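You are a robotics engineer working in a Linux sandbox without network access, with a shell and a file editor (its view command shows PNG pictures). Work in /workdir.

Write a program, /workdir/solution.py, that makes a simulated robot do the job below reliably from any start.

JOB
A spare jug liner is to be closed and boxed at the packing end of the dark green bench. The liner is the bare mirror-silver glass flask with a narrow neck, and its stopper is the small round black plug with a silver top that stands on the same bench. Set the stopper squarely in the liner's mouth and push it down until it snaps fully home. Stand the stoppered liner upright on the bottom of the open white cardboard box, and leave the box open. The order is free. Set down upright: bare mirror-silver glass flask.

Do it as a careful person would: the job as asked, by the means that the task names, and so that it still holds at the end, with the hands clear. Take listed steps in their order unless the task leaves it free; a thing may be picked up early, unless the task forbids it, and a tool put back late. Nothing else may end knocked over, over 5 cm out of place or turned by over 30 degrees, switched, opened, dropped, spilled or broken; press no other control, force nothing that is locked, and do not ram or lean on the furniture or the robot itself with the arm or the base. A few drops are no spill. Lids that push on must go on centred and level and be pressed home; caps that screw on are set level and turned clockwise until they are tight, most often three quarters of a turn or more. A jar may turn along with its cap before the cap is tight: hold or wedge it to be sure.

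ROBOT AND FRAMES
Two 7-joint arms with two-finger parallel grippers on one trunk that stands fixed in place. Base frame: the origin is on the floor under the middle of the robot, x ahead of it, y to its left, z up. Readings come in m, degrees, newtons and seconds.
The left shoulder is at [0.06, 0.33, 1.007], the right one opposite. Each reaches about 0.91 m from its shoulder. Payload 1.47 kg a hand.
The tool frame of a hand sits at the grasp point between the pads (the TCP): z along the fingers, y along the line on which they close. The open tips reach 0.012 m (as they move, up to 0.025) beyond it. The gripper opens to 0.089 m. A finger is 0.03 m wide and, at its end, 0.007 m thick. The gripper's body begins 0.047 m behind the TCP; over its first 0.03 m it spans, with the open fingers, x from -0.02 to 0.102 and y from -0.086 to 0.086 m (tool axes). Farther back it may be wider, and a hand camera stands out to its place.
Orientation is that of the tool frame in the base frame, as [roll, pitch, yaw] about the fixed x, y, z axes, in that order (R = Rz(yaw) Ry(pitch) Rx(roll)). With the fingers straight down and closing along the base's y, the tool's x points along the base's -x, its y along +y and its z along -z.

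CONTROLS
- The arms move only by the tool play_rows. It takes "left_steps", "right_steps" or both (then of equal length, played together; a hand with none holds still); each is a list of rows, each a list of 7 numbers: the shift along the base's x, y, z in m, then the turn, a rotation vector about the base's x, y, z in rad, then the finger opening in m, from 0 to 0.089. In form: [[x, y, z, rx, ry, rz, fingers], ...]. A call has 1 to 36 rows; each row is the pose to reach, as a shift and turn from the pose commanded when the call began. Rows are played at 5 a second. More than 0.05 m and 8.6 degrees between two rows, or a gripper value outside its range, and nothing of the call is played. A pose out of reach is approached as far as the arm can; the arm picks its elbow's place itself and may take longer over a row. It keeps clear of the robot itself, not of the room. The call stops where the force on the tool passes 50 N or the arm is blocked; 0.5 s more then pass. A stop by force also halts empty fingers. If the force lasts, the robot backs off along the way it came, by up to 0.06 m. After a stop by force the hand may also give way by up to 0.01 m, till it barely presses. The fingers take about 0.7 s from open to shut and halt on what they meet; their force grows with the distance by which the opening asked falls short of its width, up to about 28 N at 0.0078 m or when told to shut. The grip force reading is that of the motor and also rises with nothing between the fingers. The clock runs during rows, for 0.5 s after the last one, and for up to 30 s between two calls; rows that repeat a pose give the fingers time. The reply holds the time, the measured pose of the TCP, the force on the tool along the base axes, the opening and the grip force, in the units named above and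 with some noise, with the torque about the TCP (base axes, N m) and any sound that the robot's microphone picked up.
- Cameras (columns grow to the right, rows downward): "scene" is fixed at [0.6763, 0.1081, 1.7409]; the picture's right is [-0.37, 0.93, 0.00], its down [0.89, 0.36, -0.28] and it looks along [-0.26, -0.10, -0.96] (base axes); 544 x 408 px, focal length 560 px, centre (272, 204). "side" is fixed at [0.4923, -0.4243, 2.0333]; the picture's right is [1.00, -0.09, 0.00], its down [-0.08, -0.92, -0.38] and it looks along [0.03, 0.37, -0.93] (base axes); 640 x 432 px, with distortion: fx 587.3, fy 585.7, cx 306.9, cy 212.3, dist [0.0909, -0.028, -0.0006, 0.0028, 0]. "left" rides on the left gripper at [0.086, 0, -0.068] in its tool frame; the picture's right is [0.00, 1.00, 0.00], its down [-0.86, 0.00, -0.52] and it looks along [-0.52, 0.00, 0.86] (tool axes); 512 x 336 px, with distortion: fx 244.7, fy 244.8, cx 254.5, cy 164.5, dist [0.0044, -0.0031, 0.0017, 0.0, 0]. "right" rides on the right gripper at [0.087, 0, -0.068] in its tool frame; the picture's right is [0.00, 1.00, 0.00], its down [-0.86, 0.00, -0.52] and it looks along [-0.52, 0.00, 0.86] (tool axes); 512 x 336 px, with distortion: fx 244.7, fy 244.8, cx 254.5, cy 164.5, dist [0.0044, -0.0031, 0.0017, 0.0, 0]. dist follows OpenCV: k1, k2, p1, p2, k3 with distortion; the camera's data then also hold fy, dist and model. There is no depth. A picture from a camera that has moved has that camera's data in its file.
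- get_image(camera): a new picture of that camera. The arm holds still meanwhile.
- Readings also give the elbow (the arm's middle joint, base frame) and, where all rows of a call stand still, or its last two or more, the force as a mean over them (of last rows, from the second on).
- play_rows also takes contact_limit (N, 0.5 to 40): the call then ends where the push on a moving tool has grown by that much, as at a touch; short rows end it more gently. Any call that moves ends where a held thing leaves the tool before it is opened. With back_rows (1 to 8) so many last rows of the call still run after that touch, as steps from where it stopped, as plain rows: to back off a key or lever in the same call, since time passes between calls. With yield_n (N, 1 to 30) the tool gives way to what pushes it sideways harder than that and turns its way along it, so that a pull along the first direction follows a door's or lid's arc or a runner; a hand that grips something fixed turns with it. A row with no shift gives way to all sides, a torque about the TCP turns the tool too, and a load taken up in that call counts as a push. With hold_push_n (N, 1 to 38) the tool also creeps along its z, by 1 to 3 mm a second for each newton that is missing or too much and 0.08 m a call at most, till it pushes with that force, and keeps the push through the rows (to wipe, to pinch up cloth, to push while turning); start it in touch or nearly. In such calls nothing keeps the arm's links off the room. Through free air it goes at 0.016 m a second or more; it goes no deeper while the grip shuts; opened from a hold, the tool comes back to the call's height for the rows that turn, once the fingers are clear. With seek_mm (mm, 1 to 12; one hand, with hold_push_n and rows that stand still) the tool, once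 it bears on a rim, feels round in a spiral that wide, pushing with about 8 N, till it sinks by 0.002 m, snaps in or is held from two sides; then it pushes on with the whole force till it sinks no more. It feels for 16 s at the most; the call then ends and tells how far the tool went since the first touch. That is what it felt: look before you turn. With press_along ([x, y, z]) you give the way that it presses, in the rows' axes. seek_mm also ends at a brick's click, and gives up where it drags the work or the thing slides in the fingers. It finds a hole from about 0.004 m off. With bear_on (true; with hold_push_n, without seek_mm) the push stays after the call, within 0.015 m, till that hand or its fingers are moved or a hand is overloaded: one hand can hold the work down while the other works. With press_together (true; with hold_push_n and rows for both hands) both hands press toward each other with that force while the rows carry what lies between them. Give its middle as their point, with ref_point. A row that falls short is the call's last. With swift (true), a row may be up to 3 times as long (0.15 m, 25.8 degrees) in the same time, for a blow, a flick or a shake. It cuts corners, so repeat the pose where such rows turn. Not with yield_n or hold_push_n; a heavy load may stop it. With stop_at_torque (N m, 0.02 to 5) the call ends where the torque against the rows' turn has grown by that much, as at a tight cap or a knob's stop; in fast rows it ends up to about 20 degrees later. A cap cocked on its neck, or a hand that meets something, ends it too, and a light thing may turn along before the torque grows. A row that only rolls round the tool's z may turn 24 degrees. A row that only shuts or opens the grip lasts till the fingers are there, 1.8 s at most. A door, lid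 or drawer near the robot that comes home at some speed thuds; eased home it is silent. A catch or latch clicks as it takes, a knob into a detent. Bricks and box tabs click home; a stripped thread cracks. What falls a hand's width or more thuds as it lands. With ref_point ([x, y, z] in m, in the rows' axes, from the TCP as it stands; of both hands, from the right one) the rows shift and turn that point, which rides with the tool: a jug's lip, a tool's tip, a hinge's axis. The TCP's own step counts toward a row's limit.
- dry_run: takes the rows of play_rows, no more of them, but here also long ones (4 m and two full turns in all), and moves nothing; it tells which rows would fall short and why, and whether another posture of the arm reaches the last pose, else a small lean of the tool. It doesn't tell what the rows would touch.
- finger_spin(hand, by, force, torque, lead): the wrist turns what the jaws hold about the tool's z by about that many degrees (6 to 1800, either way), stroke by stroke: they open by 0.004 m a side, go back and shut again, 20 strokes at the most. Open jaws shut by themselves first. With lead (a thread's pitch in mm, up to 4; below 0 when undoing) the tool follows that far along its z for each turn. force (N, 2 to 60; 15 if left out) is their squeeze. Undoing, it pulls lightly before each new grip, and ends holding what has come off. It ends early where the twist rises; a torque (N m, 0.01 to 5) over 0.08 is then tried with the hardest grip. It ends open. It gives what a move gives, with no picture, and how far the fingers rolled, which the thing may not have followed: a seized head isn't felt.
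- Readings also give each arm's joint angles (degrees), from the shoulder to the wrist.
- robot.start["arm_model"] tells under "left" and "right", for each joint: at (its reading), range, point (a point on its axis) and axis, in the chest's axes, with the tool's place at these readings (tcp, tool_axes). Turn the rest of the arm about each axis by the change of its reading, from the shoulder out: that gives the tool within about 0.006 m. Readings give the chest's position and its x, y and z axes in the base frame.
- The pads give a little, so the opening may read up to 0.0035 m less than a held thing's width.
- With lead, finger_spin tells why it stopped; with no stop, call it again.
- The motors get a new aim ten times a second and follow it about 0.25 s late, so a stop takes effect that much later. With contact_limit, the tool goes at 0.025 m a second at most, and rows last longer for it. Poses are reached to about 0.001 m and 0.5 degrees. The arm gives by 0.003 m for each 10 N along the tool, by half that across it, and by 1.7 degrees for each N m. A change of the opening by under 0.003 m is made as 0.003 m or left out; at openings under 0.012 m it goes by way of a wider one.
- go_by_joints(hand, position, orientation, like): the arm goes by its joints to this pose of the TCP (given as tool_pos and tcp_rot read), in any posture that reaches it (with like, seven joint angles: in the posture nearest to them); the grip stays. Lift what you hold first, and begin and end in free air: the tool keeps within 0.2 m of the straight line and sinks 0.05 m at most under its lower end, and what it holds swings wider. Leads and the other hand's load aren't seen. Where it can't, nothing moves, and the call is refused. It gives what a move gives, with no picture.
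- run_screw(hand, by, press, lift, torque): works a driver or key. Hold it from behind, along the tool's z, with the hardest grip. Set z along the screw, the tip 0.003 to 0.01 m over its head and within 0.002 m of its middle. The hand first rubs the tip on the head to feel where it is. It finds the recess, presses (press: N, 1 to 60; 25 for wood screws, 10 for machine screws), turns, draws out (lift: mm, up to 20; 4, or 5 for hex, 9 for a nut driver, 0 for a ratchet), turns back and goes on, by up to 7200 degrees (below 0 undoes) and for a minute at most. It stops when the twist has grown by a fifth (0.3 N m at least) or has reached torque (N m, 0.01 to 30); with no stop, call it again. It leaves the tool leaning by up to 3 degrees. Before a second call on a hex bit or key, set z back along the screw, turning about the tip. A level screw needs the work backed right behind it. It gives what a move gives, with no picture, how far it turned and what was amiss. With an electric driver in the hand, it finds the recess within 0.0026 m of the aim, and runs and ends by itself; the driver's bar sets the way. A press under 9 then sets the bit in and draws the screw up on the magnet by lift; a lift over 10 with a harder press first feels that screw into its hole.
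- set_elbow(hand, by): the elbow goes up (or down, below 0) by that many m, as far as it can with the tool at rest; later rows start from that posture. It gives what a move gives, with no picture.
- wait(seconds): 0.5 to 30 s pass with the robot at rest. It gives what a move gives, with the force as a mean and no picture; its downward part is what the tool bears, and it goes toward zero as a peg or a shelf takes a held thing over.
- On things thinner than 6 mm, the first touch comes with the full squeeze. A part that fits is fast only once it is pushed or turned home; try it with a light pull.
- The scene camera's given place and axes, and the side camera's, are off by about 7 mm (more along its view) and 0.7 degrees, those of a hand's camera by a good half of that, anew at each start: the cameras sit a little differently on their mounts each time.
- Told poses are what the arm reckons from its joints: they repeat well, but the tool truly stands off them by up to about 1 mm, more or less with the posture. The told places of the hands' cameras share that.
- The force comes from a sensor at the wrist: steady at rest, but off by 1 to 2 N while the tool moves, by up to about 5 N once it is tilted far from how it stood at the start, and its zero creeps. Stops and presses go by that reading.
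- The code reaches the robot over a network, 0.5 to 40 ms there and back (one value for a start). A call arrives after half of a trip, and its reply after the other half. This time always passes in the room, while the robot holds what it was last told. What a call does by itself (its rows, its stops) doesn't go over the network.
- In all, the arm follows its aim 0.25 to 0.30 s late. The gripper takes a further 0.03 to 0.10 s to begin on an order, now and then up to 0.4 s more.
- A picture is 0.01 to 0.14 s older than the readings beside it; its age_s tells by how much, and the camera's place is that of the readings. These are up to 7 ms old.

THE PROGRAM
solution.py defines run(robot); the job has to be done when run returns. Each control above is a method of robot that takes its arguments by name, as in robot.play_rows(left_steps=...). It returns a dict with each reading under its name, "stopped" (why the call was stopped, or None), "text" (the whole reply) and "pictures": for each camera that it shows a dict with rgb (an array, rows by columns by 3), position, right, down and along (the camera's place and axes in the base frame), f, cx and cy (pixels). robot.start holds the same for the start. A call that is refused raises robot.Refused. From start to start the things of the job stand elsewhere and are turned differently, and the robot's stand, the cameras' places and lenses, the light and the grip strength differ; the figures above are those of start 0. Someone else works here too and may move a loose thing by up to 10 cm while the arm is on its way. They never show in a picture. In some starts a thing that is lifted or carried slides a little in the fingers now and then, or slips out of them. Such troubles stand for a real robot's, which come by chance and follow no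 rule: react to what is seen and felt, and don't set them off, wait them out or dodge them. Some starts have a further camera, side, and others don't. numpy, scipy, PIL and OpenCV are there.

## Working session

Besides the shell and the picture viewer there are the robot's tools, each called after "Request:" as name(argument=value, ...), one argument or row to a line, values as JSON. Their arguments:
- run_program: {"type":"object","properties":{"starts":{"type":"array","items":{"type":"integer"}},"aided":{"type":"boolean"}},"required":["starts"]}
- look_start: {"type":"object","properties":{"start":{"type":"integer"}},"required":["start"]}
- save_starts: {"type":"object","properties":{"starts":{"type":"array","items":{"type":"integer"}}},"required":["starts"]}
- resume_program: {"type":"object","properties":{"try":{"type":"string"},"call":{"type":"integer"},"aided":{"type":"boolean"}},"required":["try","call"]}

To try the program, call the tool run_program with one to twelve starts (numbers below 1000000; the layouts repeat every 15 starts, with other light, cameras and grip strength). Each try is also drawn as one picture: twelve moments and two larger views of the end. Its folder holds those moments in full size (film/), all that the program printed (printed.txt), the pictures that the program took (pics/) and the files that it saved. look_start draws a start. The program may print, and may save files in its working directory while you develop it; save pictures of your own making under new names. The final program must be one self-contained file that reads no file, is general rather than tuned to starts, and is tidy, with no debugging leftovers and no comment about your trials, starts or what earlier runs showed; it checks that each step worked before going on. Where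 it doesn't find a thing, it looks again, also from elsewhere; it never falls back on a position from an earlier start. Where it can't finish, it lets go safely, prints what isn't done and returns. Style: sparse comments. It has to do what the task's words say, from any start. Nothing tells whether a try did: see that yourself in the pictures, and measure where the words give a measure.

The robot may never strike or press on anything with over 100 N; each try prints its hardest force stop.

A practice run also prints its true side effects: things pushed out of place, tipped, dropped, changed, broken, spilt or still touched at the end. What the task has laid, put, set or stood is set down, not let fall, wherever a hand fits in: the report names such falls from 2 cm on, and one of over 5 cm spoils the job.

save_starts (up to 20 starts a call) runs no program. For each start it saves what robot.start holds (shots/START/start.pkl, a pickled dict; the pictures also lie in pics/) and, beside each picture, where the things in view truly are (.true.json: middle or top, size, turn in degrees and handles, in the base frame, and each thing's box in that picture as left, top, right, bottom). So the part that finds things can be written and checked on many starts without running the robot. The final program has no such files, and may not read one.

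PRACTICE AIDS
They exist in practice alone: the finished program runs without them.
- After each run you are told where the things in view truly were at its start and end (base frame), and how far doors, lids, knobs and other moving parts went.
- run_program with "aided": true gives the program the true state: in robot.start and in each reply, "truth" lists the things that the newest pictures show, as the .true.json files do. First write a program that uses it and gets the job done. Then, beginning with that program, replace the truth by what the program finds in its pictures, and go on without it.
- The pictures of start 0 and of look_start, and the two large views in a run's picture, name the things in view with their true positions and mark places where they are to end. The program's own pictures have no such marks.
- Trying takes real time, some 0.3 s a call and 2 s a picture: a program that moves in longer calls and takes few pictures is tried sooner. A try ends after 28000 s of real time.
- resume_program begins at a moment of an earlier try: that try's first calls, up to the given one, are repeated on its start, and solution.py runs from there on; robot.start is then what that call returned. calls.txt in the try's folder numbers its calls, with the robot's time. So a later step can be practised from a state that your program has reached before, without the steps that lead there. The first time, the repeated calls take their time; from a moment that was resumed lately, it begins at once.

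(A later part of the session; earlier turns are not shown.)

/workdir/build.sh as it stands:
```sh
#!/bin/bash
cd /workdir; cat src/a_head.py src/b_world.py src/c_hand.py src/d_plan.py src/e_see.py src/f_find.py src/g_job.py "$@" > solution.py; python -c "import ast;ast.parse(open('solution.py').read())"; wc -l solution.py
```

```bash
cd /workdir; cat src/d_plan.py src/e_see.py
```

```text
# ---------------------------------------------------------------- choosing grips and views

def best_station(hand, places, tilt, rises, level, skip, near, yaws=(), **holding):
    """The best pose at one of these places, judged along the way straight up from it.

    Up to the rise `level` the tool may not lean. Gives (merit, pose, clearance).
    """
    poses = np.array([[*place, yaw, tilt] for place in places for yaw in yaws or hand.yaws(place)])
    column = np.repeat(poses[:, None], len(rises), 1)
    column[..., 2] += rises
    free, lean, stretch = (v.reshape(len(poses), -1) for v in hand.room(column.reshape(-1, 5), skip, **holding))
    low = np.asarray(rises) <= level
    free = np.where(lean[:, low].max(1) > 0, -0.1, free.min(1))
    merit = (np.minimum(free, 0.012) + 0.35 * np.clip(free, 0.012, 0.025)
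             + 0.1 * np.minimum(WRIST_REACH - stretch[:, low].max(1), 0.03)
             - 6e-5 * lean.max(1) - 6e-6 * np.abs(poses[:, 3] - near)
             - 0.05 * np.linalg.norm(poses[:, :3] - places[0], axis=1))
    best = merit.argmax()
    return merit[best], poses[best], free[best]


def plan_pick(hand, foot, tilt):
    return best_station(hand, [foot + GRIP_HEIGHT * UP], tilt, [0, 0.02, 0.04, 0.06], 0.02,
                        ('stopper',), hand.pose[3])


def plan_insert(hand, grip, near):
    """Where the stopper's foot goes in the mouth."""
    point, load = load_of(grip, False)
    return best_station(hand, [hand.world.liner + SEATED * UP], grip[3], [0, 0.02, 0.04, 0.06], 0.03,
                        ('stopper', 'liner'), near, point=point, load=load, opening=WIDE)


def plan_boxing(hand, grip, near):
    """Where the liner's belly goes in the box."""
    box = hand.world.box
    middle = np.array([box[0], box[1], BENCH + BOX_FLOOR + BELLY])
    places = [middle + a * heading(box[2]) + b * heading(box[2] + 90)
              for a, b in grid((0, -0.012, 0.012, -0.024, 0.024), (0, -0.008, 0.008))]
    point, load = load_of(grip, True)
    return best_station(hand, places, grip[3], [0, 0.02, 0.045, 0.07, 0.1, 0.14, 0.18, 0.22, BOX_RISE], 0.01,
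                        ('stopper', 'liner'), near, point=point, load=load, opening=RELEASE)


def plan_set_down(hand, grip, origin, with_liner=False):
    """Where a load goes on the front of the bench: near its origin, but away from a fallen liner's lip.

    Where the grip does not allow upright, the stopper is laid on its side, if possible with its cap toward the arm.
    """
    world, (point, load) = hand.world, load_of(grip, with_liner)
    shunned = [place[:2] for place in (world.box, world.fallen) if place is not None]
    spots = [spot for spot in grid(world.edge + np.array([0.055, 0.095]), np.arange(-10, 12) * 0.035)
             if all(np.linalg.norm(spot - place) > 0.17 for place in shunned)]
    spots = sorted(spots, key=lambda spot: np.linalg.norm(spot - origin[:2]))[:16]

    def station(height, inset, tilt, near):
        places = [np.array([max(x, world.edge + inset), y, BENCH + height]) for x, y in spots]
        return best_station(hand, places, tilt, [0, 0.035, 0.06], 0.035, ('stopper',), near,
                            point=point, load=load, opening=WIDE)

    upright = station(BELLY * with_liner, 0, grip[3], hand.pose[3]) if abs(grip[3]) < 80 else (-1, None, -1)
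    if upright[2] > 0.003 or abs(grip[3]) < 45:
        return upright
    merit, pose, free = station(0.031, 0.095, grip[3] - 85 * np.sign(grip[3]),
                                hand.wound(hand.bearing(spots[0]) + 180 * (grip[3] > 0), spots[0]))
    return merit - 0.015, pose, free


def plan_upturn(hands, cap):
    """The hand, pose and grip for taking the stopper as it rests so that it can be set down more upright."""
    place, best = np.append(cap[:2], BENCH + 0.044), (-np.inf, None)
    for hand, way, tilt in itertools.product(hands, (1, -1), sorted(range(-60, 41, 10), key=abs)):
        yaws = [hand.wound(cap[3] + 90 - 90 * way, cap)] if abs(cap[4]) < 60 else ()
        merit, pose, free = best_station(hand, [place], tilt, [0, 0.03, 0.06], 0.03, ('stopper',), hand.pose[3], yaws)
        if free > 0.001 and merit - 4e-5 * abs(tilt) > best[0] and hand.wrist_turns(*hand.frames(pose)[:2])[0]:
            swing = way * (90 - cap[4])
            grip = np.append(turn([0, -np.radians(swing), 0]) @ (cap[:3] - place), tilt + swing)
            other, end, free = plan_set_down(hand, grip, cap)
            if free > 0.001:
                merit = min(merit, other) - 4e-5 * max(abs(tilt), abs(end[4]))
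                best = max(best, (merit, (hand, pose, grip)), key=lambda plan: plan[0])
    return best[1]


def plan_transfer(hands, plan_place):
    """The hand and the pose for taking the stopper so that it can also be put where it goes.

    Also gives the clearance of that choice.
    """
    best = (-np.inf, None, None, 0)
    for hand, tilt in itertools.product(hands, (0, -10, 10, -18, 18, -26, 26, -34)):
        merit, pose, free = plan_pick(hand, hand.world.stopper, tilt)
        cost = 8e-5 * abs(tilt)
        if free > 0 and merit - cost > best[0]:
            other, _, other_free = plan_place(hand, np.array([0, 0, 0, tilt]), pose[3])
            if min(merit, other) - cost > best[0]:
                best = (min(merit, other) - cost, hand, pose, min(free, other_free))
    if best[3] < 0.001:
        raise Setback('no grip leaves room for the hand')
    return best[1:]


def righting_paths(world):
    """Ways for a lying liner's lip as it is stood up, as rows of [x, y, z, heading, rise], and their costs.

    The bottom rolls on the bench and stays near its front. It may be dragged and swung round, early or all along.
    """
    rise = np.append(np.arange(0, 10, 2.0), np.arange(10, 91, 10))
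    sine, cosine, arm = np.sin(np.radians(rise)), np.cos(np.radians(rise)), LIP_HEIGHT - BOTTOM_CURVE
    heights = (BOTTOM_CURVE + arm * sine + (LINER_RADIUS - BOTTOM_CURVE) * cosine
               + np.interp(rise, [0, 2, 10, 30, 45, 75, 90], [0, 0.012, 0.012, 0, 0, 0.003, 0.005]))
    back = LINER_HEIGHT - LIP_HEIGHT + arm * (1 - cosine)
    lips = np.append(world.fallen[:2], BENCH) - np.outer(back, heading(world.fallen[3])) + np.outer(heights, UP)
    drags = grid(np.arange(-6, 5) * 0.035, np.arange(-4, 5) * 0.04, [0], (0, -35, 35, -70, 70, -105, 105), [0])
    drags = np.concatenate([drags[:, None] * np.minimum(rise / end, 1)[:, None] for end in (70, 10)])
    paths = np.column_stack([lips, np.full(len(rise), world.fallen[3]), rise]) + drags
    bottoms = paths[..., :3] - arm * cosine[:, None] * heading(paths[..., 3])
    astray = np.maximum(world.edge + FREE_STRIP[0] - bottoms[..., 0], bottoms[..., 0] - world.edge - FREE_STRIP[1])
    keep = (astray[:, -1] < 0) & (astray.max(1) < np.maximum(astray[:, 0], 0) + 0.005)
    paths, drags = paths[keep], drags[keep, -1]
    crowding = np.maximum(0.12 - world.distance(paths[:, -1, :3] - BELLY * UP, ('liner', 'bench')), 0)
    return paths, 0.03 * np.linalg.norm(drags[:, :3], axis=1) + 4e-5 * np.abs(drags[:, 3]) + 0.3 * crowding


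def plan_righting(hands):
    """Plans to stand a lying liner up, best first: the hand, the point on its pads that takes the lip, its path.

    The path begins a little way back from the grip.
    """
    lips, costs = righting_paths(hands[0].world)
    if not len(lips):
        return []
    lips, costs, plans = lips[costs.argsort()], np.sort(costs), []
    for hand, way, slope in itertools.product(hands, (1, -1), (70, 60, 45, 30, 15, 0, -13, -26)):
        across, along = np.cos(np.radians(slope)), np.sin(np.radians(slope))
        point = np.array([way * np.interp(slope, [-26, 0], [0.01, 0.006]), 0, 0.016])
        load = np.array([[*(point + (LIP_HEIGHT - height) * np.array([way * across, 0, along])), radius]
                         for radius, height in LINER_SPHERES])
        body = hand_spheres(RELEASE)
        body = body[body[:, 3] > 0.015]
        if (spatial.distance.cdist(body[:, :3], load[:, :3]) - body[:, 3:] - load[:, 3]).min() < -0.003:
            continue
        first = lips[0, 0]
        grip = np.array([*first[:3], hand.wound(first[3] + 90 - 90 * way, first), -way * slope])
        approach = np.array([grip + [*(0.05 * (along * heading(first[3]) + across * UP)), 0, 0], grip])
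        at_grip = min(hand.path_room(approach[None], point, np.append(point, 0)[None])[0], 0.012)
        if at_grip < 0.001:
            continue
        paths = grip + (lips - first) * [1, 1, 1, 1, way]
        able = np.flatnonzero(hand.frames(paths[:, -1], point)[2] == 0)
        for part in np.array_split(able, len(able) // 40 + 1):
            free = np.minimum(hand.path_room(paths[part, 1:], point, load), at_grip)
            if (free > 0.001).any():
                merit = np.where(free > 0.001, free, -1) - costs[part] - 6e-5 * abs(slope - 50)
                plans.append((merit.max(), hand, point, np.vstack([approach, paths[part[merit.argmax()], 1:]])))
                if free.max() > min(at_grip, 0.008) - 0.001:
                    break
    return [plan[1:] for plan in sorted(plans, key=lambda plan: -plan[0])]


def plan_view(hand, target, distance, yaw, skip=(), tilt=0):
    """A pose near this yaw and tilt from which the hand's camera has a free view of the target."""
    options = grid(hand.yaws(target, 20), (0, -15, 15, 30, 45), (12, 22, 34), (1, 1.25, 1.6))
    if hand.load is not None:
        options = options[options[:, 2] < 25]
    aside = np.radians(options[:, 2])
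    sight = np.column_stack([-np.sin(aside), 0 * aside, np.cos(aside)]) * (distance * options[:, 3:])
    axes = Rotation.from_euler('yz', np.column_stack([180 - options[:, 1], options[:, 0]]), degrees=True).as_matrix()
    place = target + np.einsum('nij,nj->ni', axes, hand.point - CAMERA_MOUNT - sight)
    poses = np.column_stack([place, options[:, :2]])
    free, lean, _ = hand.room(poses)
    toward = np.einsum('nij,nj->ni', axes, -sight)
    rays = target + toward[:, None] * np.linspace(0.15, 1, 14)[:, None]
    open_view = hand.world.distance(rays, ('bench', 'liner', 'stopper', *skip)).min(1)
    slant = np.degrees(np.arccos(unit(toward)[:, 2]))
    cost = (np.abs(options[:, 0] - yaw) + 1.5 * np.abs(options[:, 1] - tilt) + np.abs(options[:, 2] - 22)
            + 3 * np.maximum(slant - 30 - tilt, 0) + 100 * (options[:, 3] - 1)
            + 8000 * np.maximum(0.025 - open_view, 0) + 5000 * np.maximum(0.03 - free, 0))
    cost[(free < 0.012) | (lean > 0)] = np.inf
    if not np.isfinite(cost.min()):
        raise Setback(f'the {hand.name} hand cannot get a view')
    return poses[cost.argmin()]


# ---------------------------------------------------------------- pictures

class View:
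    """A picture with its camera, that camera's [shift, turn] on its mount, and the doubt left in m."""

    def __init__(self, picture, mount, doubt):
        self.picture, self.mount, self.doubt = picture, mount, doubt
        self.position = np.array(picture['position'])
        self.axes = np.column_stack([picture['right'], picture['down'], picture['along']])
        rgb = cv2.GaussianBlur(np.asarray(picture['rgb'], np.float32), (0, 0), 0.7)
        self.image = rgb / np.percentile(rgb, 90)
        self.valid = np.zeros(rgb.shape[:2], np.float32)
        self.valid[3:-3, 3:-3] = 1

    def project(self, points, mount=None):
        mount = self.mount if mount is None else mount
        local = ((points - self.position) @ self.axes - mount[:3]) @ turn(mount[3:])
        x, y = np.moveaxis(np.clip(local[..., :2] / np.maximum(local[..., 2:], 1e-3), -1.4, 1.4), -1, 0)
        lens = self.picture
        k1, k2, p1, p2, k3 = lens.get('dist', np.zeros(5))
        r2 = x * x + y * y
        gain = 1 + r2 * (k1 + r2 * (k2 + r2 * k3))
        u = x * gain + 2 * p1 * x * y + p2 * (r2 + 2 * x * x)
        v = y * gain + 2 * p2 * x * y + p1 * (r2 + 2 * y * y)
        return np.stack([lens['cx'] + lens['f'] * u, lens['cy'] + lens.get('fy', lens['f']) * v], -1)

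    def blind(self, spheres):
        """Leave out what these spheres hide."""
        for centre, radius in zip(spheres[:, :3], spheres[:, 3] + 0.004):
            if (centre - self.position) @ self.axes[:, 2] > radius + 0.005:
                hull = cv2.convexHull(self.project(centre + radius * BALL).astype(np.int32))
                cv2.fillConvexPoly(self.valid, hull, 0)

    def sample(self, pixels, image=None):
        flat = pixels.reshape(-1, *pixels.shape[-2:]).astype(np.float32)
        values = cv2.remap(self.image if image is None else image, flat, None, cv2.INTER_LINEAR,
                           borderMode=cv2.BORDER_REPLICATE)
        return values.reshape(*pixels.shape[:-1], *values.shape[2:])

    def sees(self, pixels):
        return self.sample(pixels, self.valid) > 0.99

    def edges(self, pixels, normals, signs, reach):
        """The offset along each normal of the best edge within reach, and its contrast."""
        offsets = np.arange(-np.ceil(reach) - 1.5, np.ceil(reach) + 1.6, 0.5)
        line = pixels[:, None] + offsets[:, None] * normals[:, None]
        tangents = normals[:, None, ::-1] * [1, -1]
        profile = np.mean([self.sample(line + k * tangents) for k in (-1.5, 0, 1.5)], 0)
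        strength, contrast = colour_step(profile[:, :-4], profile[:, 4:], signs[:, None])
        inner = offsets[3:-3]
        before, here, after = strength[:, :-2], strength[:, 1:-1], strength[:, 2:]
        merit = np.sqrt(contrast[:, 1:-1]) * np.exp(-0.5 * (inner / reach) ** 2) * ((here >= before) & (here > after))
        best = np.arange(len(pixels)), merit.argmax(1)
        bend = np.minimum(before[best] - 2 * here[best] + after[best], -1e-9)
        offset = inner[best[1]] + np.clip(0.25 * (before[best] - after[best]) / bend, -0.25, 0.25)
        return offset, contrast[:, 1:-1][best] * (merit[best] > 0)


def colour_step(inside, outside, signs):
    """The size of a step in colour, and its contrast; 0 where the step goes against its sign."""
    change = outside - inside
    grey = change.mean(-1)
    size = np.sqrt(grey ** 2 + 4 * ((change - grey[..., None]) ** 2).mean(-1)) * (signs * grey >= 0)
    return size, size / ((inside + outside).mean(-1) / 2 + 0.15)


def circles(outline, count=48):
    around = heading(np.arange(count) * 360 / count)
    return np.concatenate([radius * around + height * UP for radius, height in outline])


BALL = circles([(np.cos(a), np.sin(a)) for a in np.radians([-70, -35, 0, 35, 70])], 10)


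class Round:
    """Outlines of a round thing. `place` turns the fitted values into its foot and its axes."""

    def __init__(self, parts, rings, place):
        self.parts, self.rings, self.place = parts, rings, place

    def points(self, values, marks):
        foot, axes = self.place(values)
        return foot + marks @ axes.T

    def outline(self, values, view):
        """Pairs of nearby marks on the visible outlines, and the sign of each edge."""
        pixels = [view.project(self.points(values, circles(part))).astype(np.float32) for part, _ in self.parts]
        hulls = [cv2.convexHull(p, returnPoints=False)[:, 0] for p in pixels]
        foot, axes = self.place(values)
        from_top = (view.position - foot) @ axes[:, 2] > 0
        first, second, signs = [], [], []
        for index, (part, sign) in enumerate(self.parts):
            marks = circles(part)[hulls[index]]
            ahead = np.roll(marks, -1, 0)
            shown = [all(cv2.pointPolygonTest(pixels[k][hulls[k]], tuple(map(float, p)), True) < -3
                         for k in range(len(hulls)) if k != index and ((k < index) == from_top or not self.rings))
                     for p in view.project(self.points(values, (marks + ahead) / 2))]
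            first.append(marks[shown])
            second.append(ahead[shown])
            signs.append(np.full(sum(shown), sign))
        for ring, sign in self.rings:
            if unit(view.position - foot - ring[1] * axes[:, 2]) @ axes[:, 2] > 0.15:
                marks = circles([ring])[::-1]
                first.append(marks)
                second.append(np.roll(marks, -1, 0))
                signs.append(np.full(len(marks), sign))
        return np.concatenate(first), np.concatenate(second), np.concatenate(signs)


class Box:
    """Edges of the box. A mark is [plate, along it, up it], in parts of the plate's size."""

    def points(self, values, marks):
        foot, along, up, half, height = (np.array(v)[marks[:, 0].astype(int)] for v in zip(*box_plates(values)))
        return foot + along * (half * marks[:, 1])[:, None] + up * (height * marks[:, 2])[:, None]

    def outline(self, values, view):
        first, second = [], []
        for plate in range(8):
            lines = [((-1, 0), (1, 0), 10), ((1, 0), (1, 1), 8)] if plate < 4 else \
                [((-1, 0), (1, 0), 12), ((-1, 1), (1, 1), 14), ((1, 0), (1, 1), 5), ((-1, 0), (-1, 1), 5)]
            for a, b, count in lines:
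                marks = np.linspace((plate, *a), (plate, *b), count + 3)[1:-1]
                first.append(marks[:-1])
                second.append(marks[1:])
        first, second = np.concatenate(first), np.concatenate(second)
        shown = ~hidden_by_box(self.points(values, (first + second) / 2), view.position, values)
        return first[shown], second[shown], np.zeros(shown.sum())


def hidden_by_box(points, eye, box):
    hidden = np.zeros(points.shape[:-1], bool)
    rays = unit(eye - points)
    for foot, along, up, half, height in box_plates(box):
        normal = np.cross(along, up)
        slope = rays @ normal
        run = (foot - points) @ normal / np.where(np.abs(slope) < 1e-6, 1e-6, slope)
        hit = points + run[..., None] * rays - foot
        on_plate = (np.abs(hit @ along) < half + 0.002) & (np.abs(hit @ up - height / 2) < height / 2 + 0.002)
        hidden |= on_plate & (run > 0.012)
    return hidden


def trace(shape, values, view):
    """The shape's marks that the view shows, with their pixels, normals and signs."""
    first, second, signs = shape.outline(values, view)
    a, b = (view.project(shape.points(values, marks)) for marks in (first, second))
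    keep = view.sees((a + b) / 2)
    return ((first + second) / 2)[keep], ((a + b) / 2)[keep], unit(b - a)[keep, ::-1] * [1, -1], signs[keep]


def nudge(shape, values, views, offsets):
    """The offset values at which the shape's outline lies best on edges."""
    offsets, scores = np.pad(offsets, ((0, 0), (0, len(values) - offsets.shape[1]))), []
    for view in views:
        marks, pixels, normals, signs = trace(shape, values, view)
        if len(marks) >= FEWEST_MARKS:
            slopes = [(view.project(shape.points(values + 1e-4 * step, marks))
                       - view.project(shape.points(values, marks))) / 1e-4 for step in np.eye(len(values))]
            moved = pixels + np.tensordot(offsets, slopes, 1)
            contrast = colour_step(view.sample(moved - 1.5 * normals), view.sample(moved + 1.5 * normals), signs)[1]
            scores.append(np.minimum(contrast, 0.5).mean(1))
    return values + offsets[sum(scores).argmax()] if scores else values


class Sighting:
    """The edges that a view shows near the outline of a shape."""

    def __init__(self, shape, values, view, reach=2):
        self.shape, self.view = shape, view
        self.marks, self.pixels, self.normals, signs = trace(shape, values, view)
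        self.weights = self.hits = np.zeros(0)
        if len(signs):
            offsets, contrast = view.edges(self.pixels, self.normals, signs, reach)
            self.pixels = self.pixels + offsets[:, None] * self.normals
            self.weights = np.clip((contrast - 0.04) / 0.12, 0, 1)
            self.hits = self.weights * (np.abs(offsets) < 1.3)

    def errors(self, values, mount=None):
        pixels = self.view.project(self.shape.points(values, self.marks), mount)
        return np.sum((pixels - self.pixels) * self.normals, 1)


def adjust(errors_at, weights, start, centre, spread, scale):
    """Robust Gauss-Newton on pixel errors, with a Gaussian prior."""
    values = start.copy()
    for _ in range(3):
        errors = errors_at(values)
        slopes = np.column_stack([(errors_at(values + 1e-3 * step) - errors) / 1e-3 for step in np.diag(spread)])
        trust = 0.25 * weights / (1 + (errors / scale) ** 2) ** 2
        normal = slopes.T @ (slopes * trust[:, None]) + np.eye(len(values))
        values -= spread * np.linalg.solve(normal, slopes.T @ (trust * errors) + (values - centre) / spread)
    return values


def fit(shape, values, spread, views, reaches=(4, 3, 2)):
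    """Fit the shape to the views; gives its values and the share of its outline that lies on edges."""
    values, spread = np.array(values, float), np.array(spread, float)
    centre = values.copy()
    for reach in (*reaches, 0):
        found = [Sighting(shape, values, view, reach or 2) for view in views]
        hits = np.concatenate([s.hits for s in found])
        if len(hits) < FEWEST_MARKS:
            return values, 0.0
        if not reach:
            return values, hits.mean()
        values = adjust(lambda v: np.concatenate([s.errors(v) for s in found]),
                        np.concatenate([s.weights for s in found]), values, centre, spread, reach / 2)


def best_fit(fits):
    return max(fits, key=lambda found: found[1])


class Track:
    """The values of a thing for as long as it stays put, and what was believed of them before."""

    def __init__(self, centre, spread):
        self.centre, self.spread = np.array(centre, float), np.array(spread, float)
        self.values = self.centre.copy()


class Camera:
    """A camera whose mount is estimated together with the things that it has seen."""

    def __init__(self, doubt):
        self.doubt, self.walks = doubt, 0
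        self.reset()

    def reset(self):
        self.mount, self.sightings, self.calibrated = np.zeros(6), [], False

    def learn(self, track, sighting):
        self.sightings.append((track, sighting))
        tracks = list(dict.fromkeys(t for t, _ in self.sightings))
        ends = 6 + np.cumsum([len(t.values) for t in tracks])
        parts = {t: slice(end - len(t.values), end) for t, end in zip(tracks, ends)}
        values = np.concatenate([self.mount, *(t.values for t in tracks)])
        centre = np.concatenate([np.zeros(6), *(t.centre for t in tracks)])
        spread = np.concatenate([MOUNT_SPREAD, *(t.spread for t in tracks)])
        weights = np.concatenate([s.weights for _, s in self.sightings])
        for scale in (30, 4, 1.2):
            values = adjust(lambda v: np.concatenate([s.errors(v[parts[t]], v[:6]) for t, s in self.sightings]),
                            weights, values, centre, spread, scale)
        self.mount[:] = values[:6]
        for t in tracks:
            t.values = values[parts[t]]


def in_hand(tcp, axes):
    def place(grip):
        foot, upright = gripped(grip)
        return tcp + axes @ foot, axes @ upright
    return place


def rim_shape():
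    return Round([([RIM], -1)], [(MOUTH, 1)], standing)


def lying_shape():
    return Round([(NECK, 0), (BODY, 0)], [], lying)


def stopper_shape(place=standing):
    return Round([(CAP, 0), (COLLAR, 0), (PLUG, 0)], [(DOME, -1)], place)
```

```bash
cd /workdir; cat src/f_find.py; sed -n 1,250p src/g_job.py
```

```text
# ---------------------------------------------------------------- searching the bench

def lattice(area, cell, height, margin=0):
    xs, ys = (low + cell * np.arange(-margin, round((high - low) / cell) + margin) for low, high in area)
    return np.stack(np.broadcast_arrays(xs[:, None], ys, height), -1)


def edge_layer(view, points):
    """The view laid on a level plane: its edges' strengths and directions, and where it sees."""
    pixels = view.project(points)
    red, green, blue = np.moveaxis(view.sample(pixels), -1, 0)
    grey = (red + green + blue) / 3
    slopes = [dx + 1j * dy for dx, dy in map(np.gradient, (grey, 1.5 * (green - grey)))]
    slope = np.where(np.abs(slopes[0]) > np.abs(slopes[1]), *slopes)
    contrast = np.abs(slope) / (grey + 0.15)
    seen = ndimage.minimum_filter(view.sees(pixels), 3)
    return seen * contrast ** 2 / (contrast ** 2 + 0.04 ** 2), slope / (np.abs(slope) + 1e-9), seen


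def template_scores(view, templates, area, cell, slack):
    """How well each template fits at each place of the area, and what share of it is in view.

    A template has rows of [x, y, height, normal in degrees, sign of the edge].
    """
    margin = int(max(np.abs(t[:, :2]).max() for t in templates) / cell) + 2
    layers, responses = {}, {}
    rows, columns = lattice(area, cell, 0.0).shape[:2]
    scores, shares = np.zeros((2, len(templates), rows, columns), np.float32)
    for template, score, share in zip(templates, scores, shares):
        for x, y, height, normal, sign in template:
            key = (round(height, 2), round(normal / 10) * 10 % (360 if sign else 180), sign)
            if key[0] not in layers:
                layers[key[0]] = edge_layer(view, lattice(area, cell, height, margin))
            strength, direction, seen = layers[key[0]]
            if key not in responses:
                cosine = (direction * np.complex64(np.exp(-1j * np.radians(key[1])))).real
                aligned = np.square(np.square(np.square(cosine))) * (sign * cosine >= 0)
                responses[key] = cv2.dilate(strength * (aligned - (0.15 if sign else 0.27)),
                                            np.ones((slack, slack), np.uint8))
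            i, j = margin + round(x / cell), margin + round(y / cell)
            score += responses[key][i:i + rows, j:j + columns]
            share += seen[i:i + rows, j:j + columns]
        score /= len(template)
        share /= len(template)
    return scores, shares


def search(views, templates, area, cell, slack=1, count=4):
    """The best places for the templates over all views, as (score, template's number, x, y)."""
    total, weight = 0, 0.5
    for view in views:
        scores, shares = template_scores(view, templates, area, cell, slack)
        size = 2 * round(view.doubt / cell) + 1
        blurred = ndimage.maximum_filter(scores, (1, size, size))
        total, weight = total + 0.9 * blurred + 0.1 * scores, weight + shares
    total = total / weight
    best, which = total.max(0), total.argmax(0)
    places, found = lattice(area, cell, 0.0)[..., :2], []
    for _ in range(count):
        index = np.unravel_index(best.argmax(), best.shape)
        found.append((best[index], which[index], *places[index]))
        best[np.linalg.norm(places - places[index], axis=-1) < 0.04] = -1
    return found


def ring_template(level, rings):
    return np.array([[*(radius * heading(angle) + (level + height) * UP), angle, sign]
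                     for (radius, height), sign in rings for angle in np.arange(0, 360, 10.0)])


def lying_template(yaw):
    """The liner on its side, about its mouth."""
    half = np.array([height - LINER_HEIGHT + 1j * radius for radius, height in LINER_OUTLINE])
    corners = np.concatenate([half, half[::-1].conj(), half[:1]]) * np.exp(1j * np.radians(yaw))
    return np.array([[p.real, p.imag, BENCH + 0.05, np.angle(1j * (b - a), deg=True), -1]
                     for a, b in zip(corners, corners[1:])
                     for p in np.linspace(a, b, 2 * round(abs(b - a) / 0.009) + 1)[1::2]])


def box_template(yaw):
    rows = []
    for (foot, along, up, half, height), wall in zip(box_plates([0, 0, yaw, *FLAP_ANGLES])[4:], BOX_WALLS):
        for part, rise in itertools.product(np.linspace(-0.9, 0.9, 7), (0, height)):
            rows.append([*(foot + part * half * along + rise * up), yaw + wall[0], 0])
    return np.array(rows)


def green_part(view, points):
    """How green these points look; 0 where they are out of view or of another colour."""
    pixels = view.project(points)
    red, green, blue = np.moveaxis(view.sample(pixels), -1, 0)
    return green * (view.sees(pixels) & (green > 1.25 * red) & (green > 1.05 * blue))


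def bench_tone(view):
    """How bright the bench looks; 0 if the view shows too little of it."""
    green = green_part(view, lattice(((0.5, 0.8), (-0.3, 0.3)), 0.02, BENCH))
    return np.median(green[green > 0]) if np.count_nonzero(green) >= 20 else 0


def find_edge(views):
    """The x at which the green of the bench begins."""
    points = lattice(((0.36, 0.64), (-0.3, 0.3)), 0.004, BENCH)
    green = np.any([green_part(view, points) > 0 for view in views], 0).mean(1)
    return points[(green > 0.5 * green.max()).argmax(), 0, 0]


def find_jugs(views, box):
    """Points of the space over the bench that is black in every view of it."""
    heights = np.arange(0.02, 0.21, 0.03)
    points = np.stack([lattice(((0.44, 0.95), (-0.6, 0.65)), 0.008, BENCH + height) for height in heights])
    seen_by, clear_in = np.zeros((2, *points.shape[:3]))
    for view in filter(bench_tone, views):
        black = (view.image.max(2) < 0.55 * bench_tone(view)).astype(np.uint8)
        black = cv2.morphologyEx(black, cv2.MORPH_CLOSE, np.ones((11, 11), np.uint8))
        black = cv2.dilate(black, np.ones((9, 9), np.uint8)).astype(np.float32)
        pixels = view.project(points)
        seen = view.sees(pixels) & ~hidden_by_box(points, view.position, box)
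        seen_by += seen
        clear_in += seen & (view.sample(pixels, black) < 0.5)
    dark = (seen_by >= 2) & (clear_in == 0)
    lumps = ndimage.label(dark)[0]
    bulky = np.unique(lumps[ndimage.binary_erosion(dark, np.ones((3, 7, 7)))])
    return points[np.isin(lumps, bulky)]


def find_dark_spot(views, world, barred):
    """The likeliest place of a stopper in any posture: dark in every view, with nothing dark round it."""
    cell = 0.004
    points = lattice(BENCH_AREA, cell, BENCH + 0.03)
    seen_by, dark_in = np.zeros((2, *points.shape[:2]))
    for view in filter(bench_tone, views):
        pixels = view.project(points)
        seen = view.sees(pixels) & ~hidden_by_box(points, view.position, world.box)
        seen_by += seen
        dark_in += seen & (view.sample(pixels).max(-1) < 0.9 * bench_tone(view)) & (green_part(view, points) == 0)
    radius = cell * np.hypot(*np.ogrid[-14:15, -14:15])
    core, rim = radius < 0.029, np.abs(radius - 0.05) < 0.007
    score = cv2.filter2D((dark_in / np.maximum(seen_by, 2)) ** 2, -1, core / core.sum() - 1.5 * rim / rim.sum())

    def away(place):
        return np.linalg.norm(points[..., :2] - place[:2], axis=-1)

    possible = ((score > 0.12) & (points[..., 0] > world.edge) & (away(world.box) > 0.1)
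                & (world.distance(points, ('bench',)) > 0.015) & np.all([away(place) > 0.04 for place in barred], 0))
    merit = score - 0.5 * away(world.liner if world.fallen is None else world.fallen)
    return points[possible][merit[possible].argmax()] if possible.any() else None

# ---------------------------------------------------------------- the job

SURVEYS = [{'left': [(0.70, 0.32, 0), (0.62, 0.10, 0)], 'right': [(0.64, -0.02, 0), (0.66, -0.27, 0)]},
           {'left': [(0.62, 0.25, 120), (0.60, -0.02, 170)], 'right': [(0.60, 0.05, 150), (0.64, -0.2, 110)]}]
NEARBY = grid(np.arange(-12, 13) * 0.0015, np.arange(-12, 13) * 0.0015, [0])
SLIDES = grid(np.arange(-6, 7) * 0.0015, (-0.002, 0, 0.002), np.arange(-11, 6) * 0.0015, [0])
SWINGS = grid(np.arange(-7, 8) * 0.002, np.arange(-7, 8) * 0.002, [0], np.arange(-9, 10, 3))
BOX_SHIFTS = grid(np.arange(-5, 6) * 0.003, np.arange(-5, 6) * 0.003, (-3, 0, 3), [0], [0], [0], [0])
HOPS = sorted(0.0016 * grid(range(-3, 4), range(-3, 4)) @ heading([0, 60]), key=np.linalg.norm)[:31]


def footing(place):
    return Track(place, [0.05, 0.05, 0.0006])


class Job:
    def __init__(self, robot):
        self.robot, self.world = robot, World()
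        self.hands = [Hand(robot, name, self.world) for name in ('left', 'right')]
        self.hands[0].partner, self.hands[1].partner = self.hands[::-1]
        self.cameras = {name: Camera(0.008 if name in ('left', 'right') else 0.014)
                        for name in ('left', 'right', 'scene', *robot.start['pictures'])}
        self.closed = self.boxed = False
        self.origin, self.mirages, self.disturbed = None, [], False

    # ---- looking

    def look(self, name):
        camera = self.cameras[name]
        view = View(self.robot.get_image(camera=name)['pictures'][name], camera.mount, camera.doubt)
        for hand in self.hands:
            view.blind(hand.jaws() if hand.name == name else hand.body())
        return view

    def look_at(self, hand, target, distance, yaw, skip=(), tilt=0):
        """Bring the hand's camera to a view of the target; a load is measured and left out of the view."""
        hand.travel(plan_view(hand, target, distance, yaw, skip, tilt))
        return self.look_past_load(hand)

    def look_past_load(self, hand):
        view = self.look(hand.name)
        if hand.grip is not None:
            self.measure_grip(hand, view)
            view.blind(carried(hand.load, *hand.measured()))
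        return view

    def measure_grip(self, hand, view):
        if not hand.holds():
            raise Setback('the stopper has left the fingers')
        shape = stopper_shape(in_hand(*hand.measured()))

        def match(start, swing=0.01):
            return fit(shape, start, [0.005, 0.0007, 0.005, swing], [view])

        grip, support = match(nudge(shape, hand.grip, [view], SLIDES))
        if support < 0.55 or np.linalg.norm(grip[:3]) > 0.003:
            swung = [match(nudge(shape, hand.grip + [0, 0, 0, angle], [view], SLIDES), 3)
                     for angle in range(-15, 16, 3)]
            slid = [match(np.append(values[:3], hand.grip[3])) for values, _ in swung]
            grip, support = best_fit([(grip, support), *slid])
            if best_fit(swung)[1] > support + 0.06:
                grip, support = best_fit(swung)
        if support > 0.3:
            hand.hold(grip, self.closed)

    def locate(self, hand, shape, track, view):
        """Refine the place of a standing thing, and the camera's mount with it."""
        camera = self.cameras[hand.name]
        spread = [0.01, 0.01, 0.005, *track.spread[3:]]
        place, support = fit(shape, nudge(shape, track.values, [view], NEARBY), spread, [view])
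        seen_before = any(t is track for t, _ in camera.sightings)
        allowed = 0.006 if camera.calibrated else 0.018
        if support < 0.42 or (seen_before and np.linalg.norm((place - track.values)[:2]) > allowed):
            raise Setback('a thing is not where it was seen before')
        camera.learn(track, Sighting(shape, place, view))
        return track.values.copy()

    def walk_round(self, hand, shape, track, height):
        """Locate a thing from three sides, which calibrates the hand's camera; after that, one side will do."""
        camera = self.cameras[hand.name]
        camera.walks += 1
        for yaw in hand.yaws(track.values)[[16, 9, 2][2 * camera.calibrated:]]:
            self.locate(hand, shape, track, self.look_at(hand, track.values[:3] + height * UP, 0.16, yaw))
        camera.calibrated = True
        return track.values.copy()

    def walk_round_stopper(self, hand):
        world = self.world
        if world.tipped is None:
            self.place_stopper(self.walk_round(hand, stopper_shape(), footing(world.stopper), 0.05))
        else:
            track = Track(world.tipped, [0.05, 0.05, 0.001, 8, 3])
            world.tipped = self.walk_round(hand, stopper_shape(tipped), track, 0)

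    def refit_box(self, views, spread):
        box, support = fit(Box(), nudge(Box(), self.world.box, views, BOX_SHIFTS), spread, views, (6, 4, 3, 2))
        if support < 0.4:
            raise Setback('the box is not where it was seen before')
        self.world.box = box

    def inspect_box(self, hand):
        top = np.array([*self.world.box[:2], BENCH + 0.22])
        self.refit_box([self.look_at(hand, top, 0.3, hand.pose[3], ('box',))], [0.01, 0.01, 3, 2, 6, 2, 6])

    def survey(self):
        """Find everything afresh, from further places if need be."""
        for hand in self.hands:
            hand.park()
        views = [self.look(name) for name in self.cameras if name not in ('left', 'right')]
        for stations in SURVEYS:
            self.world.forget()
            for hand in self.hands:
                if hand.grip is None:
                    for x, y, aside in stations[hand.name]:
                        target = np.array([x, y, BENCH + 0.1])
                        views.append(self.look_at(hand, target, 0.45, hand.bearing(target) + hand.side * (35 + aside)))
                    hand.park()
            missing = self.interpret(views)
            if not missing:
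                return
        self.mirages.clear()
        raise Setback(f'the {missing} was not found')

    def interpret(self, views):
        """Fill the world from these views; gives the name of a thing that they do not show."""
        world = self.world
        yaws = np.arange(0, 180, 4.0)
        score, index, x, y = search(views, [box_template(yaw) for yaw in yaws], BENCH_AREA, 0.005, 2)[0]
        if score < 0.3:
            return 'box'
        near = [view for view in views if view.doubt < 0.01]
        world.box = fit(Box(), [x, y, yaws[index], *FLAP_ANGLES], [0.008, 0.008, 2, 1, 4, 1, 4], near, (7, 5, 3))[0]
        world.edge, jugs = find_edge(near), find_jugs(views, world.box)
        world.jugs = spatial.cKDTree(jugs) if len(jugs) else None

        def best(templates, usual, cell=0.002, slack=1, barred=()):
            """The best match as a share of a usual true one's score, with its template and place."""
            for score, index, x, y in search(views, templates, BENCH_AREA, cell, slack):
                in_jug = world.jugs is not None and world.jugs.query([x, y, BENCH + 0.11])[0] < 0.02
                if not in_jug and all(np.hypot(x - px, y - py) > 0.03 for px, py in barred):
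                    return score / usual, index, np.array([x, y, BENCH])
            return 0, 0, None

        holding = self.holder() is not None
        if holding and self.closed:
            return None
        cap, headings, guesses = [(CAP[1], 0), (DOME, -1)], np.arange(0, 360, 10.0), {}
        if not holding:
            guesses['closed'] = best([ring_template(BENCH + SEATED, cap)], 0.37)
        if not self.closed:
            guesses['open'] = best([ring_template(BENCH, [(RIM, -1), (MOUTH, 1)])], 0.53)
            guesses['lying'] = best([lying_template(yaw) for yaw in headings], 0.6, 0.004, 2, self.mirages)
        state = max(guesses, key=lambda name: guesses[name][0])
        share, index, place = guesses[state]
        if share < 0.63:
            return 'liner'
        if state == 'closed':
            self.closed = True
            self.place_stopper(place + SEATED * UP)
            return None
        if state == 'lying':
            world.fallen = np.array([*place[:2], BENCH + LINER_RADIUS, headings[index]])
        else:
            world.liner = place
        if not holding:
            share, _, place = best([ring_template(BENCH, cap)], 0.35, barred=self.mirages)
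            if share < 0.63:
                place = find_dark_spot(views, world, self.mirages)
            if place is None:
                return 'stopper'
            if share < 0.63 or self.disturbed:
                world.tipped = resting(place)
            else:
                world.stopper = place
        return None

    # ---- handling

    def choose_hand(self, plan_place, prepare):
        """The hand for the next carry, once its own camera has seen what matters."""
        prepared = []
        while True:
            hand, pose, free = plan_transfer(self.hands, plan_place)
            if hand in prepared:
                return hand, pose
            prepare(hand, free)
            prepared.append(hand)

    def place_stopper(self, foot):
        self.world.stopper = foot
        if self.closed:
            self.world.liner = foot - SEATED * UP

    def take(self, hand, pose, plan_place):
        """Grip the stopper by its cap and lift it; gives the weight that came with it."""
        world, shape, track = self.world, stopper_shape(), footing(self.world.stopper)
        view = self.look_at(hand, world.stopper + 0.05 * UP, 0.15, pose[3])
        self.place_stopper(self.locate(hand, shape, track, view))
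        pose = plan_transfer([hand], plan_place)[1]
        hand.travel(raised(pose, 0.05))
        self.place_stopper(self.locate(hand, shape, track, self.look(hand.name)))
        pose[:2] = world.stopper[:2]
        empty = hand.force()
        hand.move([raised(pose, 0.04), pose], step=0.012, contact_limit=5)
        hand.grasp('cap', CAP_WIDTH - 0.005, CAP_WIDTH + 0.005)
        self.origin = world.stopper.copy()
        self.measure_first_grip(hand, pose[4])
        world.stopper = None
        if self.closed:
            world.liner = None
        hand.move(raised(hand.pose, 0.015), step=0.006)
        return (empty - hand.force())[2]

    def measure_first_grip(self, hand, tilt):
        """The stopper still stands, centred by the jaws, which also tells about the camera's mount."""
        view, shape = self.look(hand.name), stopper_shape(in_hand(*hand.measured()))
        height = self.world.stopper[2] + GRIP_HEIGHT - hand.measured()[0][2]
        track = Track([0, 0, height, tilt], [0.005, 0.0005, 0.0007, 0.5])
        grip, support = fit(shape, nudge(shape, track.values, [view], SLIDES), [0.005, 0.002, 0.004, 0.5], [view])
        if support > 0.4 and np.abs(grip - track.values)[:3].max() < 0.005:
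            self.cameras[hand.name].learn(track, Sighting(shape, grip, view))
        hand.hold(track.values.copy(), self.closed)

    def put_back(self, hand):
        """Set what the hand holds down on the bench."""
        world = self.world
        _, pose, free = plan_set_down(hand, hand.grip, self.origin, self.closed)
        if free < 0.001:
            raise Setback('there is no room to set the load down')
        hand.travel(raised(pose, 0.035))
        hand.touch_down(raised(pose, -0.012))
        foot, axes = in_hand(*hand.aim)(hand.grip)
        if self.closed:
            self.place_stopper(np.append(foot[:2], BENCH + SEATED))
        else:
            world.tipped = resting(foot + GRIP_HEIGHT * axes[:, 2])
        hand.let_go()

    def plan_end(self, hand, plan_place):
        _, end, free = plan_place(hand, hand.grip, hand.pose[3])
        if free < 0.001:
            self.put_back(hand)
            raise Setback('the grip leaves no room for the hand')
        return end

    def nearest(self, place):
        return max(self.hands, key=lambda hand: hand.side * place[1])

    def locate_fallen(self):
        """The mirror's outline is faint, so it takes a calibrated camera and three views from the mouth's side."""
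```

```bash
cd /workdir; sed -n 250,481p src/g_job.py
```

```text
        """The mirror's outline is faint, so it takes a calibrated camera and three views from the mouth's side."""
        shape, mouth = lying_shape(), self.world.fallen
        hand = self.nearest(mouth)
        camera = self.cameras[hand.name]
        if not camera.calibrated and camera.walks < 2:
            self.walk_round_stopper(hand)
        yaws = sorted(hand.wound(mouth[3] + np.array([130, 180, 230]), mouth), key=lambda yaw: abs(yaw - hand.pose[3]))
        views = [self.look_at(hand, mouth[:3], 0.18, yaw, tilt=15) for yaw in yaws]
        values, support = fit(shape, nudge(shape, mouth, views, SWINGS), [0.01, 0.01, 0.001, 6], views, (6, 4, 3, 2))
        if support < 0.33:
            self.mirages.append(mouth[:2])
            raise Setback('the liner does not lie where it seemed to')
        self.world.fallen = values

    def locate_tipped(self):
        """Find out how the stopper rests."""
        world, shape, place = self.world, stopper_shape(tipped), self.world.tipped[:2]
        hand = self.nearest(place)
        guesses = [resting(place), resting(place, ON_HEAD)]
        guesses += [resting(place, ON_SIDE, yaw) for yaw in range(0, 360, 15)]
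        for yaw in hand.yaws(place)[[2, 8, 14]]:
            views = [self.look_at(hand, np.append(place, BENCH + 0.03), 0.18, yaw)]
            cap, support = best_fit(fit(shape, nudge(shape, guess, views, 1.5 * NEARBY), [0.01, 0.01, 0.001, 8, 5],
                                        views, (6, 4, 3, 2)) for guess in guesses)
            if support > 0.45:
                world.stopper, world.tipped = (np.append(cap[:2], BENCH), None) if cap[4] > 60 else (None, cap)
                return
        self.mirages.append(place)
        raise Setback('the stopper does not lie where it seemed to')

    def move_stopper(self):
        """Set the stopper down in a free place: more upright if a grip allows that, else just as it rests."""
        world = self.world
        cap = resting(world.stopper) if world.tipped is None else world.tipped
        middle = cap[:3] - 0.012 * tipped(cap)[1][:, 2]
        plan = plan_upturn(self.hands, cap) or plan_upturn(self.hands, resting(middle))
        if plan is None:
            raise Setback('no hand has room to take the stopper')
        hand, pose, grip = plan
        hand.travel(raised(pose, 0.06))
        hand.move(pose, step=0.01, contact_limit=4)
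        hand.grasp('stopper', 0.045, 0.08)
        self.origin, world.stopper, world.tipped = cap, None, None
        hand.hold(grip)
        hand.move(raised(hand.pose, 0.03), step=0.01)
        self.put_back(hand)
        self.locate_tipped()

    def reach_for_lip(self):
        for hand, point, path in plan_righting(self.hands):
            hand.set_point(point)
            if hand.route(path[0])[1]:
                hand.travel(path[0])
                if hand.reaches(path[1:]):
                    return hand, path
            hand.hold(None)
        raise Setback('no hand has room to stand the liner up')

    def stand_liner_up(self):
        """Take a lying liner by its lip and roll it upright on its round bottom."""
        world = self.world
        self.locate_fallen()
        if world.distance(world.fallen[:3], ('bench', 'box', 'liner')) < 0.13 and not plan_righting(self.hands):
            self.move_stopper()
        hand, path = self.reach_for_lip()
        hand.fingers(RELEASE)
        hand.move(path[1], step=0.008, contact_limit=4)
        hand.grasp("liner's lip", LIP_WIDTH - 0.005, LIP_WIDTH + 0.008)
        hand.move(path[2:], step=0.01, twist=3)
        hand.touch_down(raised(path[-1], -0.013))
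        world.fallen, world.liner = None, np.array([*path[-1, :2], BENCH])
        hand.fingers(LIP_WIDTH + 0.008)
        hand.let_go(RELEASE)
        hand.rise()
        hand.fingers(WIDE)

    def close_liner(self, hand):
        world, rim = self.world, rim_shape()

        def prepare(hand, free):
            world.liner = self.walk_round(hand, rim, footing(world.liner), LINER_HEIGHT)
            if free < 0.018 and box_distance(world.liner + LINER_HEIGHT * UP, world.box) < 0.15:
                self.inspect_box(hand)

        if hand is None:
            hand, pose = self.choose_hand(plan_insert, prepare)
            self.take(hand, pose, plan_insert)
        else:
            prepare(hand, 1)
        view = self.look_at(hand, world.liner + LINER_HEIGHT * UP, 0.185, self.plan_end(hand, plan_insert)[3])
        world.liner = self.locate(hand, rim, footing(world.liner), view)
        end = self.plan_end(hand, plan_insert)
        hand.travel(raised(end, 0.04))
        self.enter_mouth(hand, end)
        snapped = hand.press(33)
        self.closed = True
        self.place_stopper(np.array([*hand.pose[:2], BENCH + SEATED]))
        hand.let_go()
        if not snapped:
            self.press_with_tips(hand)

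    def enter_mouth(self, hand, end):
        """Lower the plug into the mouth; where it lands on the rim, feel round for the opening."""
        above = 0.021
        if 0 < fit(rim_shape(), self.world.liner, [0.001] * 3, [self.look_past_load(hand)])[1] < 0.4:
            raise Setback('the mouth is no longer under the plug')
        hand.follow(raised(np.append(end[:4], hand.grip[3]), above), step=0.005, contact_limit=3)
        self.look_past_load(hand)
        for hop in HOPS:
            aim = np.array([*(end[:3] + hop), end[3], hand.grip[3]])
            hand.move([raised(hand.pose, end[2] + above - hand.pose[2]), raised(aim, above)], step=0.005)
            hand.trim()
            height = hand.touch_down(raised(aim, -0.01)) - 0.01
            if height > 0.006:
                self.look_past_load(hand)
                height = hand.pose[2] - end[2]
            if -0.005 < height < 0.007:
                return
            if not 0 < height < 0.021:
                break
            above = height + 0.004
        hand.move(raised(hand.pose, 0.03), step=0.01)
        self.cameras[hand.name].reset()
        raise Setback('the plug did not find the mouth')

    def press_with_tips(self, hand):
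        """Push on the stopper's top with the shut fingers, which cannot slide along it."""
        tilt = hand.pose[4]
        hand.fingers(0)
        hand.set_point([0.011 * np.clip(tilt / 10, -1, 1), 0, 0.025])
        top = np.array([*(self.world.stopper + STOPPER_HEIGHT * UP), *hand.pose[3:]])
        hand.move(raised(top, 0.018), step=0.01)
        if not hand.follow(raised(top, -0.008), step=0.003, contact_limit=3):
            hand.press(38)
        hand.move(raised(top, 0.04), step=0.01)
        hand.set_point(np.zeros(3))
        hand.fingers(WIDE)

    def box_liner(self, hand):
        world = self.world

        def prepare(hand, _):
            if not self.cameras[hand.name].calibrated:
                self.walk_round_stopper(hand)
            self.inspect_box(hand)

        if hand is None:
            hand, pose = self.choose_hand(plan_boxing, prepare)
            if self.take(hand, pose, plan_boxing) < 1.5:
                if hand.holds():
                    self.closed, world.liner = False, self.origin - SEATED * UP
                    hand.hold(hand.grip)
                    hand.move(raised(hand.pose, 0.03), step=0.01)
                raise Setback('the liner did not come up with its stopper')
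        hand.travel(raised(self.plan_end(hand, plan_boxing), BOX_RISE))
        self.refit_box([self.look_past_load(hand)], [0.005, 0.005, 1.5, 1, 1, 1, 1])
        end = self.plan_end(hand, plan_boxing)
        hand.travel(raised(end, BOX_RISE))
        hand.move(raised(end, 0.035), step=0.015, twist=3, contact_limit=7)
        self.look_past_load(hand)
        if abs(hand.grip[3] - end[4]) > 6:
            raise Setback('the liner has swung in the fingers')
        if hand.touch_down(raised(end, -0.012)) > 0.042:
            raise Setback('the liner came to rest above the bottom of the box')
        self.place_stopper(np.array([*end[:2], BENCH + BOX_FLOOR + SEATED]))
        hand.let_go(RELEASE)
        hand.move(raised(hand.pose, 0.06), step=0.02)
        self.locate(hand, stopper_shape(), footing(world.stopper), self.look(hand.name))

    def stands_in_box(self):
        box, liner = self.world.box, self.world.liner
        if liner is None or not self.closed:
            return False
        offset = liner - [*box[:2], 0]
        return abs(offset @ heading(box[2])) < 0.06 and abs(offset @ heading(box[2] + 90)) < 0.04

    def holder(self):
        return next((hand for hand in self.hands if hand.grip is not None), None)

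    def work(self):
        world = self.world
        self.survey()
        if world.fallen is not None and self.holder():
            self.put_back(self.holder())
        if world.tipped is not None:
            self.locate_tipped()
        if world.fallen is not None:
            self.stand_liner_up()
        for _ in range(4):
            if world.tipped is not None:
                self.move_stopper()
        if world.tipped is not None:
            raise Setback('the stopper does not stay upright')
        if not self.closed:
            self.close_liner(self.holder())
        if not self.stands_in_box():
            self.box_liner(self.holder())
        self.boxed = self.stands_in_box()

    def back_off(self):
        """Let things settle, open a hand that has lost its load, and rise clear of the bench."""
        for hand in self.hands:
            hand.force()
            if hand.opening == 0 and not (hand.grip is not None and hand.holds()):
                hand.call('wait', seconds=2)
                hand.hold(None)
                hand.fingers(RELEASE)
            if hand.grip is None:
                hand.hold(None)
            hand.rise()
            hand.opening = WIDE if hand.grip is None else 0


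def run(robot):
    job = Job(robot)
    for _ in range(7):
        try:
            job.back_off()
            job.work()
            break
        except (Setback, ValueError, cv2.error) as setback:
            job.disturbed = True
            print(f'Setback: {setback}.')
    for step in (lambda: job.holder() and job.put_back(job.holder()), job.back_off, *(hand.park for hand in job.hands)):
        try:
            step()
        except (Setback, ValueError, cv2.error) as setback:
            print(f'While clearing up: {setback}.')
    if job.boxed:
        print('Done: the stoppered liner stands upright in the open box.')
    else:
        print(f'Not done: the liner is not {"" if job.closed else "stoppered and not "}standing in the box.')
```

```bash
cd /workdir; ./build.sh; cp solution.py old/final_b.py; cp -r src old/src_ctx7a; grep -n "open(\|pickle\|truth" solution.py
```

```text
1614 solution.py
```

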